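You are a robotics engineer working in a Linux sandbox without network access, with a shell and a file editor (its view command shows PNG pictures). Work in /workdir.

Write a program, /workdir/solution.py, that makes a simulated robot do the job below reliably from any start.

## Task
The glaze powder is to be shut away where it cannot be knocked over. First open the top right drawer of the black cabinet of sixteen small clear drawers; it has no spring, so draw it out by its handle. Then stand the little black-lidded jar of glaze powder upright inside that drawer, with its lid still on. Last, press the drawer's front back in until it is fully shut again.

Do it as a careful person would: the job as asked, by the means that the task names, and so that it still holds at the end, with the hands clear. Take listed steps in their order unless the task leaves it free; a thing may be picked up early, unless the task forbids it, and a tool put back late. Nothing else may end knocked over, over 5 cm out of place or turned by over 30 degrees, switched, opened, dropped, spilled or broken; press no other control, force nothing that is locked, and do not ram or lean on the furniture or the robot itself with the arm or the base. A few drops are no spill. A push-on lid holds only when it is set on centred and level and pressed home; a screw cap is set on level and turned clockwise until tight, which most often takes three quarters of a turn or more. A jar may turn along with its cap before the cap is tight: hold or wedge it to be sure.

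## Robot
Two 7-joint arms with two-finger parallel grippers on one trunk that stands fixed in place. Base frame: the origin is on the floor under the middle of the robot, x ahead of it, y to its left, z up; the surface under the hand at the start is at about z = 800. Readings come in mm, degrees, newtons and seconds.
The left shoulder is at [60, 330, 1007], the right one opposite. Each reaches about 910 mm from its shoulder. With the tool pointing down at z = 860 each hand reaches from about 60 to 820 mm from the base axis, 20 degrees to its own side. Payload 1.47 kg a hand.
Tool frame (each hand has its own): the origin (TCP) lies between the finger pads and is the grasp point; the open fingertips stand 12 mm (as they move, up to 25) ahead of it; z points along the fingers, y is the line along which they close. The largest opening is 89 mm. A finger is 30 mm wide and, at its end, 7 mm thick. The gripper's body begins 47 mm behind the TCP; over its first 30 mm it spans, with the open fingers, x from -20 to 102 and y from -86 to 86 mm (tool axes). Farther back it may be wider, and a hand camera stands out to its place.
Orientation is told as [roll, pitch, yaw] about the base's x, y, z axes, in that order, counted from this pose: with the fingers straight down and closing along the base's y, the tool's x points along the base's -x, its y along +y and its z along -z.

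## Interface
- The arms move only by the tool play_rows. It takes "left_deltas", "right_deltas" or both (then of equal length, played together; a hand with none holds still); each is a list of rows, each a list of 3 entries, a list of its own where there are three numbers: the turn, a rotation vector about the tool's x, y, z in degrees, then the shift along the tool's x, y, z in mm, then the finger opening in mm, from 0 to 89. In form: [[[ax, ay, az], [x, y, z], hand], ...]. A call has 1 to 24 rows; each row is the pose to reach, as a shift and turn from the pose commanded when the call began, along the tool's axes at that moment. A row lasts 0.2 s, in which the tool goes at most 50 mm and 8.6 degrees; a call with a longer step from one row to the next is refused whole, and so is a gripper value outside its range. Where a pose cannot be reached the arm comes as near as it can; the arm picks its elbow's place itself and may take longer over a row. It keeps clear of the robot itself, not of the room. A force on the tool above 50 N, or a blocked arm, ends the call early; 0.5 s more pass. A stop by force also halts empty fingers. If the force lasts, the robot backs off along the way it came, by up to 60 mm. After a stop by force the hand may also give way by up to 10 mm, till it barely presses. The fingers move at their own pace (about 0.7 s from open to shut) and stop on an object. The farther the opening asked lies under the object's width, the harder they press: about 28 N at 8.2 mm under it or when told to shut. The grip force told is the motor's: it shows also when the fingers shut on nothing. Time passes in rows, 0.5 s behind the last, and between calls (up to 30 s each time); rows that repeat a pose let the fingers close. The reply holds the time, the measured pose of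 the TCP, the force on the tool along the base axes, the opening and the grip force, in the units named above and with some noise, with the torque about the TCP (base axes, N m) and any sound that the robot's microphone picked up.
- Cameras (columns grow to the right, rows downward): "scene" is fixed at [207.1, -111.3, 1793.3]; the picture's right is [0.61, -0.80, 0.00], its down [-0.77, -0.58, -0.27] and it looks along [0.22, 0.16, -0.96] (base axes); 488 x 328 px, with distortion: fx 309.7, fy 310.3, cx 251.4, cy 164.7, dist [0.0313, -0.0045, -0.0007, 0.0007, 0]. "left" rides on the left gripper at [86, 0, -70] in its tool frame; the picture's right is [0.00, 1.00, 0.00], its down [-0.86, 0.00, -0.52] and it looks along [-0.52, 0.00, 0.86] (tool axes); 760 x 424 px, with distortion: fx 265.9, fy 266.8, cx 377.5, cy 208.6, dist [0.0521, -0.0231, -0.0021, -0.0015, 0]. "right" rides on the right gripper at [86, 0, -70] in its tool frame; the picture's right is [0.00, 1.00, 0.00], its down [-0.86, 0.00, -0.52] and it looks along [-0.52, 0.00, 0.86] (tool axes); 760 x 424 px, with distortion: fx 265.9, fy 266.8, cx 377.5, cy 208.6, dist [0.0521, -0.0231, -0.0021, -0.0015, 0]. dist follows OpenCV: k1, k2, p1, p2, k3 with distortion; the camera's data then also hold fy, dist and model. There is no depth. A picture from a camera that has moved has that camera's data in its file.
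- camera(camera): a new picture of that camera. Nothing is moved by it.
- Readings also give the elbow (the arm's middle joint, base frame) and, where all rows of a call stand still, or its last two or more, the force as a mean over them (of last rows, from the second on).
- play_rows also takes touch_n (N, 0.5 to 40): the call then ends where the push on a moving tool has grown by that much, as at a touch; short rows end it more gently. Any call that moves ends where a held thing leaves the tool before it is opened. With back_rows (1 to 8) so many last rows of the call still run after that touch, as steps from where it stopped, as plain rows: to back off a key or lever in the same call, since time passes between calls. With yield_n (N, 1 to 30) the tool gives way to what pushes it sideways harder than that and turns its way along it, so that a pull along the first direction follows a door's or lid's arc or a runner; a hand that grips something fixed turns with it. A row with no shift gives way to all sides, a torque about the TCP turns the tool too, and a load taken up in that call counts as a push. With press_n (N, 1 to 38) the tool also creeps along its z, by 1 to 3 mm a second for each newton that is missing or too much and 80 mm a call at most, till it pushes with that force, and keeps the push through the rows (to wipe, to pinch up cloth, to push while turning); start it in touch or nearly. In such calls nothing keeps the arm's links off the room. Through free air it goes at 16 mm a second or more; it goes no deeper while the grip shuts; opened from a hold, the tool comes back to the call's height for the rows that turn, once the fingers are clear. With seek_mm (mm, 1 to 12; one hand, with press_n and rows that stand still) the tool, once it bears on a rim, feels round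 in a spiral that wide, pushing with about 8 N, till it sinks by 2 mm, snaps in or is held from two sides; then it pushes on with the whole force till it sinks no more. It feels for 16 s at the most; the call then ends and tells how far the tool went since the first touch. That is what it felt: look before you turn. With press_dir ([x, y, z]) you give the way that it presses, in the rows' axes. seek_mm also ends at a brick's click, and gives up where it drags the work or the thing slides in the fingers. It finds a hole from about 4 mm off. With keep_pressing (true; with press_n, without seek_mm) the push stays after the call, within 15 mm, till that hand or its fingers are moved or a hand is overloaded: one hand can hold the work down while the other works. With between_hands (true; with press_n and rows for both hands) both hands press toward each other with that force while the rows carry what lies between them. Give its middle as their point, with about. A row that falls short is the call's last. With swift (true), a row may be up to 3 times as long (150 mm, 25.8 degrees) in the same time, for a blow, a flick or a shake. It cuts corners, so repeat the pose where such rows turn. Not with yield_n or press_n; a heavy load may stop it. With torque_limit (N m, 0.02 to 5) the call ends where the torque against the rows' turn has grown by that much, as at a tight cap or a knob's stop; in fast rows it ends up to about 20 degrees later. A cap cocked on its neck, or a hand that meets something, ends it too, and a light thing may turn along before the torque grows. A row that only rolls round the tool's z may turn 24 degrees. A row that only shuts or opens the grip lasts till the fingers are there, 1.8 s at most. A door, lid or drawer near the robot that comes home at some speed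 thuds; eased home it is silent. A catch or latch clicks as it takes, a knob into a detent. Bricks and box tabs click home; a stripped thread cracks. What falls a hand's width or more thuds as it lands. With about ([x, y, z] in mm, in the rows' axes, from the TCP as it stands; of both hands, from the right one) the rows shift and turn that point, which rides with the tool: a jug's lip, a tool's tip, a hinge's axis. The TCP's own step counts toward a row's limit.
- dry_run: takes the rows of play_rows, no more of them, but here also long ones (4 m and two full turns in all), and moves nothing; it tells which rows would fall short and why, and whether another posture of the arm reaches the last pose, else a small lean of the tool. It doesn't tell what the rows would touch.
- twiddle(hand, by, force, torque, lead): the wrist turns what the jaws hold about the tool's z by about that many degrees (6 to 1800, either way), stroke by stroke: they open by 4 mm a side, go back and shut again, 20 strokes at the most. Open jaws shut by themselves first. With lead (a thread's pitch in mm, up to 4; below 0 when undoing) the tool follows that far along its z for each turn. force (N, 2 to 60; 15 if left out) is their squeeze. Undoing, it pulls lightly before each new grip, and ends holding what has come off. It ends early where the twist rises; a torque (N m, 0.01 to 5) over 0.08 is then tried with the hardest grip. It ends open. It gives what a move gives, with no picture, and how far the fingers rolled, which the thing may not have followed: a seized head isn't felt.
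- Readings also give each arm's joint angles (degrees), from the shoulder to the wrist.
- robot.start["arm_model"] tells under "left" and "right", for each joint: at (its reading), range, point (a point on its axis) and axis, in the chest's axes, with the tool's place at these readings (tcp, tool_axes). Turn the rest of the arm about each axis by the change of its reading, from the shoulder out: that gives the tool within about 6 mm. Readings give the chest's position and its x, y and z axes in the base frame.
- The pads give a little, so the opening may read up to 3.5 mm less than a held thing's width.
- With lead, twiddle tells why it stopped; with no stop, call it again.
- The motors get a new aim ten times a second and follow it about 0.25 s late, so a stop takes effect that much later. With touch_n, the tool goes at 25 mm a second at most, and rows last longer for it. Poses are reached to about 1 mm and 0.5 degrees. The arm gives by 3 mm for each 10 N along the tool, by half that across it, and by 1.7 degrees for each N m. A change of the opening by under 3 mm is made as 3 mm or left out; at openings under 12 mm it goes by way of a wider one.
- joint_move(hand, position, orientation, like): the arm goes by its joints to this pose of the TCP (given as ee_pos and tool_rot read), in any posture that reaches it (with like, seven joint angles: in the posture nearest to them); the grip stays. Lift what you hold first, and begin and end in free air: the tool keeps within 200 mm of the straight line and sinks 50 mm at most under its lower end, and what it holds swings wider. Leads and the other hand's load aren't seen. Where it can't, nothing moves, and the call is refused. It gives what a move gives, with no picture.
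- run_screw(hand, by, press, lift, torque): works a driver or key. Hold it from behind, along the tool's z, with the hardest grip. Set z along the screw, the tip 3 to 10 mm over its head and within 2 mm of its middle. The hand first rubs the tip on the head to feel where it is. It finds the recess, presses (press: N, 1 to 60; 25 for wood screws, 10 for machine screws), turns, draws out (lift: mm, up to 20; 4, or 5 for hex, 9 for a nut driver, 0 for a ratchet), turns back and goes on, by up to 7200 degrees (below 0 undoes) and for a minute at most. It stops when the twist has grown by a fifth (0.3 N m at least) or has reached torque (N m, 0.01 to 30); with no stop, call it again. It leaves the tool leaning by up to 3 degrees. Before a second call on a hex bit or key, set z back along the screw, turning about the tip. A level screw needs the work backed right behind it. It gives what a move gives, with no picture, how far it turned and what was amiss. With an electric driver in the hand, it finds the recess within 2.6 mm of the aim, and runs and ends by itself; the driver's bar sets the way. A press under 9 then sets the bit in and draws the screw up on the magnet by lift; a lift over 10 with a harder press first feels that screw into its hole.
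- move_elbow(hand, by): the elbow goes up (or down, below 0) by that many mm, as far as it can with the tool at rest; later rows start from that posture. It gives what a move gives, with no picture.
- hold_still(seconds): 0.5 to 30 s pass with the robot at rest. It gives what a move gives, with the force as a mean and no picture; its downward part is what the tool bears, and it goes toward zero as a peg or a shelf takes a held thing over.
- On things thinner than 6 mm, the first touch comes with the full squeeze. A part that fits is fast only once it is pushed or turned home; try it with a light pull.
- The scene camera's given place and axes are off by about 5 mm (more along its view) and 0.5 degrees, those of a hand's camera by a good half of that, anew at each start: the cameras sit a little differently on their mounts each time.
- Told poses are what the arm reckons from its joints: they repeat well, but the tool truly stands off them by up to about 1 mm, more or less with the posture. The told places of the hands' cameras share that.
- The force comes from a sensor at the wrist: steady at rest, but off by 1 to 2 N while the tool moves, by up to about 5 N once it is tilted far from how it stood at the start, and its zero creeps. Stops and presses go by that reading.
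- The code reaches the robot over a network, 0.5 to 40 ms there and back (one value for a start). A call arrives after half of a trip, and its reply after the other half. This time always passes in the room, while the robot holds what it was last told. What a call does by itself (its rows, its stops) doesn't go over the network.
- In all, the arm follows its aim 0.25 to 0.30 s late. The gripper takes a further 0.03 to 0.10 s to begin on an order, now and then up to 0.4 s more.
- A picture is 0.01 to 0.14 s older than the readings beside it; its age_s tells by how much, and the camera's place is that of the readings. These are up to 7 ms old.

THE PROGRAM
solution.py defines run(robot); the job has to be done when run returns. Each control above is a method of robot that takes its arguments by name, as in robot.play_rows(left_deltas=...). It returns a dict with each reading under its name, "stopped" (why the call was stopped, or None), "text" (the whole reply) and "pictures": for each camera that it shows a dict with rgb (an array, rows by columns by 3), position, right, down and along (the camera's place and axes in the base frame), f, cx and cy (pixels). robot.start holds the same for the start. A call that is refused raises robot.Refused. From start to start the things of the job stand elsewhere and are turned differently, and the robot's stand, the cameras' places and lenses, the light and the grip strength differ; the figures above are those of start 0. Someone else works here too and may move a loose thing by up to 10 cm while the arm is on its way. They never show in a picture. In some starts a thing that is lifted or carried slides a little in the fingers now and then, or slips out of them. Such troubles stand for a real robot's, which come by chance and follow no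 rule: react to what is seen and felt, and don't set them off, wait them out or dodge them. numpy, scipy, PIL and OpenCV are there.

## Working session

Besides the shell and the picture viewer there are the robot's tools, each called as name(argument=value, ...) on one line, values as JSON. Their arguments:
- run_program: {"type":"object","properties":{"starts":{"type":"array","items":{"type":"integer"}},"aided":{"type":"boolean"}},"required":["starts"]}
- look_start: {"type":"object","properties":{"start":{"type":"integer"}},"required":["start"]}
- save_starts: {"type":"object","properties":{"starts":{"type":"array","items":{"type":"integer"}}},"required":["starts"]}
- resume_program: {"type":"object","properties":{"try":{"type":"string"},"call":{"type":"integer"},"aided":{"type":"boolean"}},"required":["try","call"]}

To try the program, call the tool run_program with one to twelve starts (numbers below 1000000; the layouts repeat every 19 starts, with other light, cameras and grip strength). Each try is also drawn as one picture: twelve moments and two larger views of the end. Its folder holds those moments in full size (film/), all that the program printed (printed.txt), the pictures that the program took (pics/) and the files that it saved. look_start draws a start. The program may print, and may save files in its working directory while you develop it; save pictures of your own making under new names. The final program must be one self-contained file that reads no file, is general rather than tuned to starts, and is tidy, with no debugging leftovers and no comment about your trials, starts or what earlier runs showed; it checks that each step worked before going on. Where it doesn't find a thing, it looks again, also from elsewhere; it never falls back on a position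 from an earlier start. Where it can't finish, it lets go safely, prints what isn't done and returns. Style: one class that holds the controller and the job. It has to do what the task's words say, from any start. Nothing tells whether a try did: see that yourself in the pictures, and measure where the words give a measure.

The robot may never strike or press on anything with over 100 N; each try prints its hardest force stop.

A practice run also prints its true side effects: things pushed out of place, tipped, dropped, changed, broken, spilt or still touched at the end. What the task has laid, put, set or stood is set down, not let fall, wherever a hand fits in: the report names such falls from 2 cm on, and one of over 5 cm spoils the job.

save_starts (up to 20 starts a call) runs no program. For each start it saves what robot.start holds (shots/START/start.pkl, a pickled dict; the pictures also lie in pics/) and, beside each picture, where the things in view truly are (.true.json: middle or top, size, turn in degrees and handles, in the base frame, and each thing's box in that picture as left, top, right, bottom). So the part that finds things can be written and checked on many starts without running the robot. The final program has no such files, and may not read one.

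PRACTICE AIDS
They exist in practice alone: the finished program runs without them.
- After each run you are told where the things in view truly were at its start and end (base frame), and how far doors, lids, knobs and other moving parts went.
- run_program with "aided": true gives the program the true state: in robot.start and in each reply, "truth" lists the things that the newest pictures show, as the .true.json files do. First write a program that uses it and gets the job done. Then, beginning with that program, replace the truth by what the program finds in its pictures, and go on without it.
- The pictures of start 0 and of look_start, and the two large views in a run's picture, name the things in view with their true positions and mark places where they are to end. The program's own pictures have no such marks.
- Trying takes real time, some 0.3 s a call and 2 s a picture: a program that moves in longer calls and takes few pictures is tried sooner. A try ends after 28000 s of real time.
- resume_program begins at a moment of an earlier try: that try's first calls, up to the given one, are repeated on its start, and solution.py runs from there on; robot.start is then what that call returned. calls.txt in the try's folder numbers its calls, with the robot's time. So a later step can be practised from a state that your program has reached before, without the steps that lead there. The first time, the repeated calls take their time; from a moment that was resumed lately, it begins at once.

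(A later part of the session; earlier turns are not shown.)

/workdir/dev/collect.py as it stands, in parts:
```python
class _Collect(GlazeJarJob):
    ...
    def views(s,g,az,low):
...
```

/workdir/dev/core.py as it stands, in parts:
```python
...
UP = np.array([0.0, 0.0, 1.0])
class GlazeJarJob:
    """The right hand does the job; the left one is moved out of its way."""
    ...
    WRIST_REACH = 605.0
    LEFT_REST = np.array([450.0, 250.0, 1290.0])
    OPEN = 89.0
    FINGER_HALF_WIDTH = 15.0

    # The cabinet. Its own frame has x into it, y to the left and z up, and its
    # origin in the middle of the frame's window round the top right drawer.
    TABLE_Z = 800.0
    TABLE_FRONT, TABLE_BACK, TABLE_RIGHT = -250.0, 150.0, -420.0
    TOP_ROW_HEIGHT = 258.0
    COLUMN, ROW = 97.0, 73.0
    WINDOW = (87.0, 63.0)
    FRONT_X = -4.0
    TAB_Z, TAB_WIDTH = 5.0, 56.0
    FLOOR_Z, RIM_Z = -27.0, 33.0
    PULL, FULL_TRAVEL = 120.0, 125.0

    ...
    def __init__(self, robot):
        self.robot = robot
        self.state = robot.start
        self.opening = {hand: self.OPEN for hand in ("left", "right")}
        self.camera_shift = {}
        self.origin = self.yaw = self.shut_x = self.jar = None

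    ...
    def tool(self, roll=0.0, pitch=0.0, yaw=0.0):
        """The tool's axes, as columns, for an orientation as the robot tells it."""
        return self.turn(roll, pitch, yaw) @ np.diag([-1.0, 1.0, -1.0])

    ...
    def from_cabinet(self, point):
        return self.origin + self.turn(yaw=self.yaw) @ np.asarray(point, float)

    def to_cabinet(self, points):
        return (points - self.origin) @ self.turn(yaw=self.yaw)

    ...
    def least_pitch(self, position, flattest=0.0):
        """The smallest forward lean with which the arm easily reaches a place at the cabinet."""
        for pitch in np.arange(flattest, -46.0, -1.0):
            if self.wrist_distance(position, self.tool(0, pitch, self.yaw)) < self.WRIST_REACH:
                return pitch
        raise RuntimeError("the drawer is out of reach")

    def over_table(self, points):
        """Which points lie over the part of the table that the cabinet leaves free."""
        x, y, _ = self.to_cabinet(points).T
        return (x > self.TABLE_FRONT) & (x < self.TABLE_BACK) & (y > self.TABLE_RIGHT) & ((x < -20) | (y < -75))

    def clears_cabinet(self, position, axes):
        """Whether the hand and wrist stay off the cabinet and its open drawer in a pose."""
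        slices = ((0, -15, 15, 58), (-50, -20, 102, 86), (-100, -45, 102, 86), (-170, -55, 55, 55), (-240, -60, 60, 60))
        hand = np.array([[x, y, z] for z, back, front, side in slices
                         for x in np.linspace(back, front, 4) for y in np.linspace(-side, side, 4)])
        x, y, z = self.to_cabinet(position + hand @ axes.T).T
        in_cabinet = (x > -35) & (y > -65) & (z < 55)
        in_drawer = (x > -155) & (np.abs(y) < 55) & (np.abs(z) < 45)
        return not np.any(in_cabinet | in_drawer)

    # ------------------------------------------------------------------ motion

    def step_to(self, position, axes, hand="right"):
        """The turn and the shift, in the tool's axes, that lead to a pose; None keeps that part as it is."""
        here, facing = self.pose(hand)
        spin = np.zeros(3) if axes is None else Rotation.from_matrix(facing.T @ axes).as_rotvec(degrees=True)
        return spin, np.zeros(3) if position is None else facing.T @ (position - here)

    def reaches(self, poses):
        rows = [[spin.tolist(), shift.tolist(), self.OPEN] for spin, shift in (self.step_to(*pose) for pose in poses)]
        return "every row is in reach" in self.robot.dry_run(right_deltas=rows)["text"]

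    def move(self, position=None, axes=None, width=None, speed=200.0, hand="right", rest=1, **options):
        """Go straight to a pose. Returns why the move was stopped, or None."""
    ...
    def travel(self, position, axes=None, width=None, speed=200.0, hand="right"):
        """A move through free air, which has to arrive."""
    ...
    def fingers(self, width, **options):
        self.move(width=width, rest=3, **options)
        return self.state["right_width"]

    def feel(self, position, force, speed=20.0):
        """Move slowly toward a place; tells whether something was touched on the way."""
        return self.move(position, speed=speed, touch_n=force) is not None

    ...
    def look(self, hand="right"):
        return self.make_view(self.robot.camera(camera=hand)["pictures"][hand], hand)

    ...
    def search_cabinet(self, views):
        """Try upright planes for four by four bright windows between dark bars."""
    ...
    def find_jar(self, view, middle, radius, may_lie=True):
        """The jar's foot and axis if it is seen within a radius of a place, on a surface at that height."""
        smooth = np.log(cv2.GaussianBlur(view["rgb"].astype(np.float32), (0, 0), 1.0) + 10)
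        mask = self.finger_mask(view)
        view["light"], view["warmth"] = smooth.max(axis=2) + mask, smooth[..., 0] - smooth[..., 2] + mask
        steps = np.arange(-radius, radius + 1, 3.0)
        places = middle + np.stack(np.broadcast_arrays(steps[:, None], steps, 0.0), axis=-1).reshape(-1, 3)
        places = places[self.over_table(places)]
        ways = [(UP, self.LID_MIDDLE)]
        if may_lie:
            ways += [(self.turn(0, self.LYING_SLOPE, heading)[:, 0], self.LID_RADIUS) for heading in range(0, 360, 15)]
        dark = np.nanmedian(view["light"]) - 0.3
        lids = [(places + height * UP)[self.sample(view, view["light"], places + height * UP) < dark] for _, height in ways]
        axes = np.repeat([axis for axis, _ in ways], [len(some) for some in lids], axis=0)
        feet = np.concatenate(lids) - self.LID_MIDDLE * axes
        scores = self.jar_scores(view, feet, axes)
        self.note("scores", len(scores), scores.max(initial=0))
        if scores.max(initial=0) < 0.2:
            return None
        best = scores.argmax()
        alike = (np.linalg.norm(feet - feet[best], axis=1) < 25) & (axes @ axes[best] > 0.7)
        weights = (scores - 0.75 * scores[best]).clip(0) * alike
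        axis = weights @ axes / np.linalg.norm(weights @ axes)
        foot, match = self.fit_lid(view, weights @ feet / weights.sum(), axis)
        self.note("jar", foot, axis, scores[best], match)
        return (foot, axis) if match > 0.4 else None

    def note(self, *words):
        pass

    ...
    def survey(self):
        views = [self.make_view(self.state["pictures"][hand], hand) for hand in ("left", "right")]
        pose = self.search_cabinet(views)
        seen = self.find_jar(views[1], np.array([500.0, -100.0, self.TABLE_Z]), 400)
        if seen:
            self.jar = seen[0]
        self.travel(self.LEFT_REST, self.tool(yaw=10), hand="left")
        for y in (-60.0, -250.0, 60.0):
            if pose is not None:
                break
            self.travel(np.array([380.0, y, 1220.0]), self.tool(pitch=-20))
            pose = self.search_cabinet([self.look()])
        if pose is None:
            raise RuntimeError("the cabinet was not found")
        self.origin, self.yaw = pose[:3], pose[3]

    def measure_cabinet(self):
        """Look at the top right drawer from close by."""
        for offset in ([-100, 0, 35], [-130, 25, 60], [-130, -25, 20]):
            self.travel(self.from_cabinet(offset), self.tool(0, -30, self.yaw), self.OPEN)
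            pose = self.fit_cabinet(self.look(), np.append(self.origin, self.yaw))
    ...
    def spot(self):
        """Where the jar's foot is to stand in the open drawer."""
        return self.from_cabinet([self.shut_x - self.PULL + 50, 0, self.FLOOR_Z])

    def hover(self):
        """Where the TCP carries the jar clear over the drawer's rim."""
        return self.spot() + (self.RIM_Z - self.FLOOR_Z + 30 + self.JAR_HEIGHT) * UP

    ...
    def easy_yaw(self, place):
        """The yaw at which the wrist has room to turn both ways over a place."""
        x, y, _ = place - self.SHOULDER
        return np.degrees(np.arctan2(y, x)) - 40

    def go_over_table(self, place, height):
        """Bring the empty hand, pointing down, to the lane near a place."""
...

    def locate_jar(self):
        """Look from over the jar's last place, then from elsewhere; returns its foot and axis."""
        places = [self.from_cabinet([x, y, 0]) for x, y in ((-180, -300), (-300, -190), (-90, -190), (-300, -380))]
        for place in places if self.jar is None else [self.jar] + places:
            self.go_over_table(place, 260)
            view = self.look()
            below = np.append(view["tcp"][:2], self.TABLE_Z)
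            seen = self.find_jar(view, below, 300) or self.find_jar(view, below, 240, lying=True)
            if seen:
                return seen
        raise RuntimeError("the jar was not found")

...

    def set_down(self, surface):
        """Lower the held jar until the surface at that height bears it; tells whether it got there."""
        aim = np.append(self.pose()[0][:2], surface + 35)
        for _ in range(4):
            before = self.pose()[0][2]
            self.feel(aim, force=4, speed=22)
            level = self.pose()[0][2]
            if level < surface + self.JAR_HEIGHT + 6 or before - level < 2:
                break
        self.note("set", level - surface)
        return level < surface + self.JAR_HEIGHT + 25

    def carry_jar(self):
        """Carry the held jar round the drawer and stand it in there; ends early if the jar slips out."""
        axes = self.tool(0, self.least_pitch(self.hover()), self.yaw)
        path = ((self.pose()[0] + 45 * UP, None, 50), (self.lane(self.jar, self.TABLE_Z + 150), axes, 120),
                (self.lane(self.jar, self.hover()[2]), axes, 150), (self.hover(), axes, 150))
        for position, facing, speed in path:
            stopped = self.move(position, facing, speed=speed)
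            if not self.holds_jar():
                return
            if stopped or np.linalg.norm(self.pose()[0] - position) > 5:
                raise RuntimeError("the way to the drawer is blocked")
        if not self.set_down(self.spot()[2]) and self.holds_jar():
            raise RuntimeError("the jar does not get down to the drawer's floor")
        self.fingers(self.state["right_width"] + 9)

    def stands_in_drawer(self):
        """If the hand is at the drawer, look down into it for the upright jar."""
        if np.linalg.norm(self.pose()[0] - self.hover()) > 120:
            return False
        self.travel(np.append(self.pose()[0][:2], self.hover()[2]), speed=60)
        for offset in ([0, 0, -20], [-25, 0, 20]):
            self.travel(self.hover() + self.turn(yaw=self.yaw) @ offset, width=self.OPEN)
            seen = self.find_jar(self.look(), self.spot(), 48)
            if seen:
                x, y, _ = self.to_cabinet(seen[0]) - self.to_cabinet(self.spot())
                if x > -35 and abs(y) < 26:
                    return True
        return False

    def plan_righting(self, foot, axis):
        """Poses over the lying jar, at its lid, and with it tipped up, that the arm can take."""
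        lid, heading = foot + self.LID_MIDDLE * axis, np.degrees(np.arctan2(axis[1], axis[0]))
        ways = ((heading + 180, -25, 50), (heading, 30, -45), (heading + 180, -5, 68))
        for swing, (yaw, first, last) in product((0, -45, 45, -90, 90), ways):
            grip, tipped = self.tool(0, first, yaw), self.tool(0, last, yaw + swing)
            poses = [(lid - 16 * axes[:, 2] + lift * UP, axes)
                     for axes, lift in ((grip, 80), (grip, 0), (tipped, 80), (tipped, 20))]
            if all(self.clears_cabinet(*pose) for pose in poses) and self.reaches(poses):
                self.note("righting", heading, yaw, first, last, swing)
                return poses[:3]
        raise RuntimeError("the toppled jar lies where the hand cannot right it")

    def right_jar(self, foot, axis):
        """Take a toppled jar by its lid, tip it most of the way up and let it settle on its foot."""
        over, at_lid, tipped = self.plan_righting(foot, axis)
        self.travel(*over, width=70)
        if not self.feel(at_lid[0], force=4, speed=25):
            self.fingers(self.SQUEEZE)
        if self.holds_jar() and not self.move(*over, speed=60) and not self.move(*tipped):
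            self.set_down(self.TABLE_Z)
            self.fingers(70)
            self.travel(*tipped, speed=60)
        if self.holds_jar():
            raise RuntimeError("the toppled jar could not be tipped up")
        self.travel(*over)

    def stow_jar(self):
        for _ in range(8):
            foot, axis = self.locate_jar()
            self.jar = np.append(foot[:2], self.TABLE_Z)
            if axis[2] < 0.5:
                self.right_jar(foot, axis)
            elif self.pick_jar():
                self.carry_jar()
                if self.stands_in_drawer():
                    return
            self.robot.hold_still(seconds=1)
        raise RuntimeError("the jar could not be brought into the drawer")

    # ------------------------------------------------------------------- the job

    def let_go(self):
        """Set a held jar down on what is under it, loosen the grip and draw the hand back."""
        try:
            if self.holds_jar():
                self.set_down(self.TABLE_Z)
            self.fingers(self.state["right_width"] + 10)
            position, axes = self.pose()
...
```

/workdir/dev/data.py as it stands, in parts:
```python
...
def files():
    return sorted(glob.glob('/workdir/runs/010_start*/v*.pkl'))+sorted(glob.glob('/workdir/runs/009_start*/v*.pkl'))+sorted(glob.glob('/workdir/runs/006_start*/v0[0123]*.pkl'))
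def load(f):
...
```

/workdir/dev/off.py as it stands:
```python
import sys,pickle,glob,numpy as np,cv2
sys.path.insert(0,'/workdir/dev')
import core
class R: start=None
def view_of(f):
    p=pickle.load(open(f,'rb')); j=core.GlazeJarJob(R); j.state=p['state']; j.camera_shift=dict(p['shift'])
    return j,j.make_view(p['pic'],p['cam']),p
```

View /tmp/z.png

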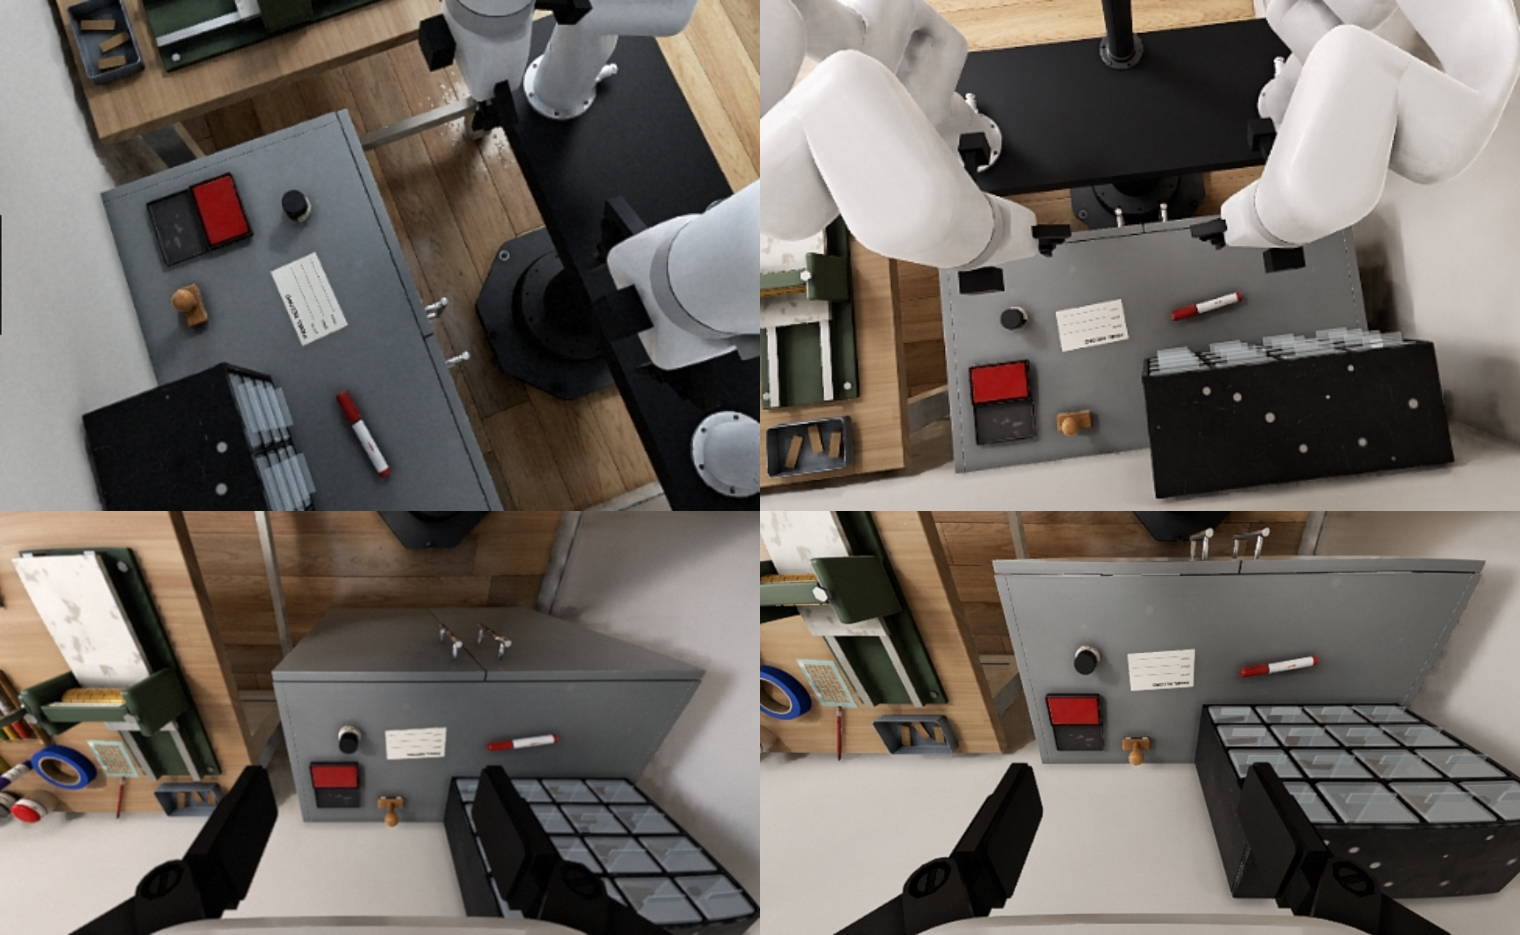

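```bash
cd /workdir; grep -n "blocked\|leant\|above 50\|FAILED" runs/009_*/log.txt runs/010_*/log.txt | cut -c6-290; echo; for d in runs/009_start14 runs/009_start18; do tail -8 $d/log.txt | cut -c1-220; cat $d/printed.txt | tail -3; done; cat dev/kin.py
```

```text
009_start6/log.txt:85:67 right_jar<stow_jar 136.5 [533.3, -277.6, 914.4] [0.5, 41.7, -6.9] F [-0.6, -0.1, -1.0] w 42.9 q [11, 42, -14, 69, 13, 112, -175] | J [525.0, -276.0, 911.0] 66 D 120.3 STOP in row 12 (right hand): the arm was blocked (hand on something outside); the commanded p
009_start6/log.txt:86:   note === FAILED the toppled jar could not be tipped up
009_start6/log.txt:90:70 let_go 143.8 [543.8, -278.9, 849.0] [0.6, 41.6, -6.8] F [-0.3, -0.1, -0.9] w 52.8 q [8, 47, -10, 70, 12, 105, -175] | J [541.0, -276.0, 821.0] 96 D 120.3 STOP in row 4 (right hand): the arm was blocked; the commanded pose is now the measured one  ['the right w
010_start3/log.txt:127:126 travel 174.7 [572.7, -267.7, 924.8] [9.5, -21.3, 43.6] F [0.0, 0.2, 0.2] w 69.9 q [-64, 106, 118, 115, -85, 100, -176] | J [572.0, -249.0, 821.0] 96 D 0.0 STOP in row 21 (right hand): the arm was blocked; the commanded pose is now the measured one  ['the rig
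010_start6/log.txt:128:127 travel 173.8 [517.1, -269.8, 940.6] [7.8, -21.2, 46.7] F [0.5, 0.1, -0.7] w 69.9 q [107, -102, -63, 125, -78, 97, -175] | J [520.0, -249.0, 821.0] 96 D 0.0 STOP in row 21 (right hand): the arm was blocked (forearm on something outside); the commanded pose is
010_start8/log.txt:126:125 travel 174.8 [579.6, -268.9, 922.4] [9.7, -20.9, 42.7] F [-0.7, -1.1, 0.0] w 69.7 q [-64, 105, 117, 114, -85, 99, -176] | J [578.0, -249.0, 821.0] 96 D 0.0 STOP in row 20 (right hand): the arm was blocked; the commanded pose is now the measured one  ['the ri

104 travel<go_over_table<locate_jar<lay 208.2 [288.2, -355.7, 1059.2] [0.1, 0.0, -46.5] F [0.2, 0.1, 0.1] w 88.8 q [2, -50, -6, 141, -4, 89, -134] | J [428.0, -235.0, 821.0] 96 D 119.9   
105 CAM right look<locate_jar<lay<stow_jar | J [428.0, -235.0, 821.0] 96 D 119.9
   note jar [456.08, -627.08, 800.0] [0.0, 0.0, 1.0] 0.19 0.54
   note jar [424.13, -186.43, 822.5] [0.53, -0.85, -0.08] 0.49 0.25
   note jar [442.04, -272.1, 822.5] [-0.25, 0.96, -0.08] 0.46 0.32
   note jar [430.11, -189.85, 822.5] [0.58, -0.81, -0.08] 0.39 0.25
106 fingers<let_go 213.1 [288.4, -355.7, 1059.2] [0.1, 0.0, -46.5] F [0.3, -0.1, 0.1] w 88.8 q [2, -50, -6, 141, -4, 89, -134] | J [428.0, -235.0, 821.0] 96 D 119.9   
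107 let_go 215.5 [288.3, -355.9, 1129.6] [0.1, 0.0, -46.5] F [0.0, -0.1, 0.1] w 88.8 q [3, -46, -5, 127, -4, 99, -135] | J [428.0, -235.0, 821.0] 96 D 119.9   
Not done: stand the jar in the drawer, shut the drawer; the jar was not found.
27 travel<yawto<lay<stow_jar 52.9 [581.5, -260.2, 900.0] [-0.1, -0.1, -142.9] F [0.2, -0.1, 0.0] w 79.7 q [55, 23, -54, 109, 22, 59, -44] | J [581.0, -248.0, 821.0] 96 D 119.7   
28 travel<yawto<lay<stow_jar 55.4 [582.4, -259.6, 900.2] [0.1, 0.0, 156.6] F [0.0, 0.1, 0.2] w 79.7 q [63, 29, -64, 108, 30, 61, 11] | J [581.0, -248.0, 821.0] 96 D 119.7   
29 travel<yawto<lay<stow_jar 57.9 [581.9, -260.9, 900.0] [-0.1, 0.0, 95.7] F [0.2, -0.2, 0.2] w 79.7 q [70, 39, -75, 108, 41, 67, 64] | J [581.0, -248.0, 821.0] 96 D 119.7   
30 feel<lay<stow_jar 61.5 [582.1, -259.0, 830.4] [-0.1, 0.0, 95.8] F [0.1, 0.2, 0.3] w 79.7 q [65, 43, -67, 111, 47, 59, 61] | J [581.0, -248.0, 821.0] 96 D 119.7   
31 fingers<lay<stow_jar 63.2 [582.1, -259.0, 830.6] [-0.1, 0.0, 95.8] F [0.2, 0.0, 0.5] w 40.8 q [65, 43, -67, 111, 47, 59, 61] | J [581.0, -247.0, 821.0] 95 D 119.7   
32 travel<lay<stow_jar 64.7 [582.3, -259.9, 869.9] [-0.1, 0.0, 95.8] F [0.0, -0.2, 0.1] w 20.5 q [68, 41, -72, 109, 44, 64, 63] | J [579.0, -228.0, 821.0] 96 D 119.7 STOP in row 5 (right hand): the held thing left the to
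33 fingers<let_go 66.2 [582.3, -259.9, 869.9] [-0.1, 0.0, 95.7] F [0.1, 0.0, 0.2] w 30.5 q [68, 41, -72, 109, 44, 64, 63] | J [579.0, -228.0, 821.0] 96 D 119.7   
34 let_go 68.5 [582.1, -260.0, 940.5] [-0.2, 0.0, 95.7] F [0.1, 0.1, 0.3] w 30.5 q [71, 36, -78, 104, 37, 71, 66] | J [579.0, -228.0, 821.0] 96 D 119.7   
Not done: stand the jar in the drawer, shut the drawer; a move was stopped (stopped in row 5 (right hand): the held thing left the tool; the commanded pose is now the measured one).
import numpy as np, pickle
from scipy.spatial.transform import Rotation as Rot
M=pickle.load(open('/workdir/shots/0/start.pkl','rb'))['arm_model']
def fk(h,q):
    m=M[h]; R=np.eye(3); t=np.zeros(3); pts=[]; axs=[]
    for a,p,ax,qi in zip(m['at'],m['point'],m['axis'],q):
        p=np.array(p); ax=np.array(ax); pts.append(R@p+t+[0,0,1007]); axs.append(R@ax)
        Ri=Rot.from_rotvec(ax*np.radians(qi-a)).as_matrix()
        t=R@(p-Ri@p)+t; R=R@Ri
    return R@np.array(m['tcp'])+t+[0,0,1007], R@np.array(m['tool_axes']).T, np.array(pts), np.array(axs)
```

```bash
cd /workdir; python - <<'E'
s=open('dev/core.py').read()
# clearance
a=s.index('    def clears_cabinet(self'); b=s.index('    # ------------------------------------------------------------------ motion')
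s=s[:a]+'''    def has_room(self, position, axes):
        """Whether, in a pose, hand and wrist stay off the cabinet, its open drawer and what is round the table."""
        slices = ((0, -15, 15, 58), (-50, -20, 102, 86), (-100, -45, 102, 86), (-170, -55, 55, 55), (-240, -60, 60, 60))
        hand = np.array([[x, y, z] for z, back, front, side in slices
                         for x in np.linspace(back, front, 4) for y in np.linspace(-side, side, 4)])
        x, y, z = self.to_cabinet(position + hand @ axes.T).T
        in_cabinet = (x > -35) & (y > -65) & (z < 55)
        in_drawer = (x > -155) & (np.abs(y) < 55) & (np.abs(z) < 45)
        outside = (x > self.TABLE_BACK) | (y < self.TABLE_RIGHT - 90)
        return not np.any(in_cabinet | in_drawer | outside)

'''+s[b:]
s=s.replace("scores.max(initial=0) < 0.2","scores.max(initial=0) < 0.3")
s=s.replace('''        pose = self.search_cabinet(views)
        seen = self.find_jar(views[1], np.array([500.0, -100.0, self.TABLE_Z]), 400)
        if seen:
            self.jar = seen[0]
''','''        pose = self.search_cabinet(views)
''')
s=s.replace('''        self.origin, self.yaw = pose[:3], pose[3]

    def measure_cabinet''','''        self.origin, self.yaw = pose[:3], pose[3]
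        seen = self.find_jar(views[1], np.append(self.origin[:2], self.TABLE_Z), 450, may_lie=False)
        if seen:
            self.jar = seen[0]

    def measure_cabinet''')
a=s.index('    def locate_jar(self'); b=s.index('    def set_down(self')
s=s[:a]+'''    def grips(self, place):
        """The pitches and yaws that leave the hand room over a place; each pitch also suits the drawer."""
        least = self.least_pitch(self.hover())
        pitches = [least] + [pitch for pitch in (-12.0, -25.0) if pitch < least]
        return [(pitch, yaw) for pitch, yaw in product(pitches, self.easy_yaw(place) + np.array([0, -40, 25, -80]))
                if all(self.has_room(place + height * UP, self.tool(0, pitch, yaw)) for height in (50, 90, 140))]

    def look_closely(self):
        """Look at the jar's place from just above, from one side after another; its foot and axis, or None."""
        for pitch, yaw in self.grips(self.jar)[:3]:
            self.travel(self.jar + 130 * UP, self.tool(0, pitch, yaw))
            seen = self.find_jar(self.look(), self.jar, 130)
            if seen:
                self.carry_pitch = pitch
                return seen
        return None

    def locate_jar(self):
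        """Look from over the jar's last place, then from elsewhere, and close in; returns its foot and axis."""
        places = [self.from_cabinet([x, y, 0]) for x, y in ((-180, -300), (-300, -190), (-90, -190), (-300, -380))]
        for place in places if self.jar is None else [self.jar] + places:
            self.go_over_table(place, 260)
            view = self.look()
            seen = self.find_jar(view, np.append(view["tcp"][:2], self.TABLE_Z), 300)
            for _ in range(3):
                if not seen:
                    break
                self.jar = self.place_of(*seen)
                seen = self.look_closely()
                if seen and np.linalg.norm(self.place_of(*seen) - self.jar) < 15:
                    self.jar = self.place_of(*seen)
                    return seen
        raise RuntimeError("the jar was not found where the hand can get at it")

    def place_of(self, foot, axis):
        """The point of the table under the jar's middle."""
        return np.append((foot + self.JAR_HEIGHT / 2 * axis)[:2], self.TABLE_Z)

    def holds_jar(self):
        return self.opening["right"] == self.SQUEEZE and 28 < self.state["right_width"] < 47

    def pick_jar(self):
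        """Go down round the standing jar's lid and grip it, unless it has been moved meanwhile."""
        self.travel(self.jar + 100 * UP)
        if self.feel(self.jar + self.JAR_HEIGHT * UP, force=4, speed=25):
            return False
        seen = self.find_jar(self.look(), self.jar, 70, may_lie=False)
        if seen and np.linalg.norm(seen[0] - self.jar) > 10:
            return False
        self.fingers(self.SQUEEZE)
        return self.holds_jar()

'''+s[b:]
s=s.replace("axes = self.tool(0, self.least_pitch(self.hover()), self.yaw)\n        path","axes = self.tool(0, self.carry_pitch, self.yaw)\n        path")
s=s.replace("self.origin = self.yaw = self.shut_x = self.jar = None","self.origin = self.yaw = self.shut_x = self.jar = self.carry_pitch = None")
s=s.replace('''            seen = self.find_jar(self.look(), self.spot(), 48)
            if seen:
''','''            seen = self.find_jar(self.look(), self.spot(), 48)
            if seen and seen[1] @ UP > 0.5:
''')
a=s.index('    def plan_righting(self'); b=s.index('    # ------------------------------------------------------------------- the job')
s=s[:a]+'''    def plan_righting(self, foot, axis):
        """Poses that lead down to the lying jar's lid, and poses that go on to tip the jar up."""
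        lid, heading = foot + self.LID_MIDDLE * axis, np.degrees(np.arctan2(axis[1], axis[0]))
        easy = self.easy_yaw(lid)

        def pose(pitch, twist, lift):
            axes = self.tool(0, pitch, easy - twist)
            return lid - 16 * axes[:, 2] + lift * UP, axes

        ways = ([((-25, (easy - heading + 180) % 360), (50, twist)) for twist in (140, 170, 200, 110, 80, 50)]
                + [((30, (easy - heading) % 360), (-45, twist)) for twist in (20, 50, 80)])
        for first, last in ways:
            down = [pose(0, 100, 110), pose(*first, 80), pose(*first, 0)]
            up = [pose(*lean, 80) for lean in np.linspace(first, last, 4)]
            poses = down + up + [pose(*last, 20)]
            if first[1] < 230 and all(self.has_room(*pose) for pose in poses) and self.reaches(poses):
                self.note("righting", heading, first, last)
                return down, up
        raise RuntimeError("the toppled jar lies where the hand cannot right it")

    def right_jar(self, foot, axis):
        """Take a toppled jar by its lid, tip it most of the way up and let it settle on its foot."""
        (level, over, at_lid), tipping = self.plan_righting(foot, axis)
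        self.travel(*level, width=70)
        self.travel(*over)
        if not self.feel(at_lid[0], force=4, speed=25):
            self.fingers(self.SQUEEZE)
        for pose in tipping:
            if not self.holds_jar() or self.move(*pose, speed=80):
                break
        if self.holds_jar():
            self.set_down(self.TABLE_Z)
        self.fingers(70)
        self.travel(np.append(self.pose()[0][:2], level[0][2]), speed=60)
        self.travel(*level)

    def stow_jar(self):
        for _ in range(8):
            foot, axis = self.locate_jar()
            if axis @ UP < 0.5:
                self.right_jar(foot, axis)
            elif self.pick_jar():
                self.carry_jar()
                if self.stands_in_drawer():
                    return
            self.robot.hold_still(seconds=1)
        raise RuntimeError("the jar could not be brought into the drawer")

'''+s[b:]
open('dev/core.py','w').write(s)
E
cat > dev/t8.py <<'E'
import sys,time; sys.path.insert(0,'/workdir/dev')
from data import *
from multiprocessing import Pool
def one(f):
    d=load(f)
    if d is None: return None
    j,v,ft,a=d
    if not(v['tcp'][2]<860 and a[2]>.5): return None
    N=[]; j.note=lambda *x:N.append(x)
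    r=j.find_jar(v,ft+[1,1,0],70,False)
    return (round(np.linalg.norm(r[0]-ft),1) if r else None, round(N[0][2],2), round(N[1][4],2) if len(N)>1 else None)
r=[x for x in Pool(2).map(one,files()) if x]
print(len(r),'unseen',sum(x[0] is None for x in r)); print(sorted([tuple(map(float,x)) for x in r if x[0] is not None])[-10:])
# room for the hand round every start place
import core
for ox,jx,jy in [(589.5,-190,-220),(639.5,-190,-177),(589.5,-64,-284),(639.5,-226,-284),(689.5,-128,-284),(539.5,-104,-284),(639.5,-190,-325)]:
    j=core.GlazeJarJob(R); j.origin=np.array([ox,24,1058.]); j.yaw=0.; j.shut_x=-5.
    out=[]
    for r_ in (0,50,100):
        for t in range(0,360,30) if r_ else [0]:
            p=j.from_cabinet([jx+r_*np.cos(np.radians(t)),jy+r_*np.sin(np.radians(t)),-258])
            out.append('-' if not j.over_table(p) else str(min(9,len(j.grips(p)))))
    print(ox,jx,jy,j.least_pitch(j.hover()),out[0],''.join(out[1:13]),''.join(out[13:]))
E
python dev/t8.py
```

```text
47 unseen 16
[(2.6, 0.45, 0.69), (3.0, 0.9, 0.92), (3.1, 0.7, 0.95), (3.2, 0.82, 0.92), (3.4, 0.69, 0.86), (3.5, 0.69, 0.98), (3.5, 0.88, 0.98), (3.7, 0.83, 0.95), (5.9, 0.58, 0.81), (6.6, 0.34, 0.51)]
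589.5 -190 -220 -13.0 8 867678888888 64158---8888
639.5 -190 -177 -21.0 6 442478888887 40248---8888
589.5 -64 -284 -13.0 8 888888888888 685458888886
639.5 -226 -284 -21.0 8 8888-----888 8877-----888
689.5 -128 -284 -29.0 4 444444444444 422234444444
539.5 -104 -284 -5.0 9 999999999999 998899999999
639.5 -190 -325 -21.0 8 888888888888 88888---8-88
```

```bash
cd /workdir; python - <<'E'
s=open('dev/core.py').read()
s=s.replace("        pitches = [least] + [pitch for pitch in (-12.0, -25.0) if pitch < least]\n","        pitches = [least, *np.arange(least - 10, -36, -10)]\n")
s=s.replace("= -250.0, 150.0, -420.0","= -260.0, 150.0, -420.0")
open('dev/core.py','w').write(s)
E
cat dev/core.py dev/wrap.py > solution.py; python -c "import solution"; python dev/t8.py | tail -7
```

```text
589.5 -190 -220 -13.0 9 999999999999 96279---9999
639.5 -190 -177 -21.0 6 453578878877 40248---8886
589.5 -64 -284 -13.0 9 999999999999 997679999999
639.5 -226 -284 -21.0 8 88888---8888 8777-----888
689.5 -128 -284 -29.0 4 444444444444 422234444444
539.5 -104 -284 -5.0 9 999999999999 999999999999
639.5 -190 -325 -21.0 8 888888888888 88788---8-88
```

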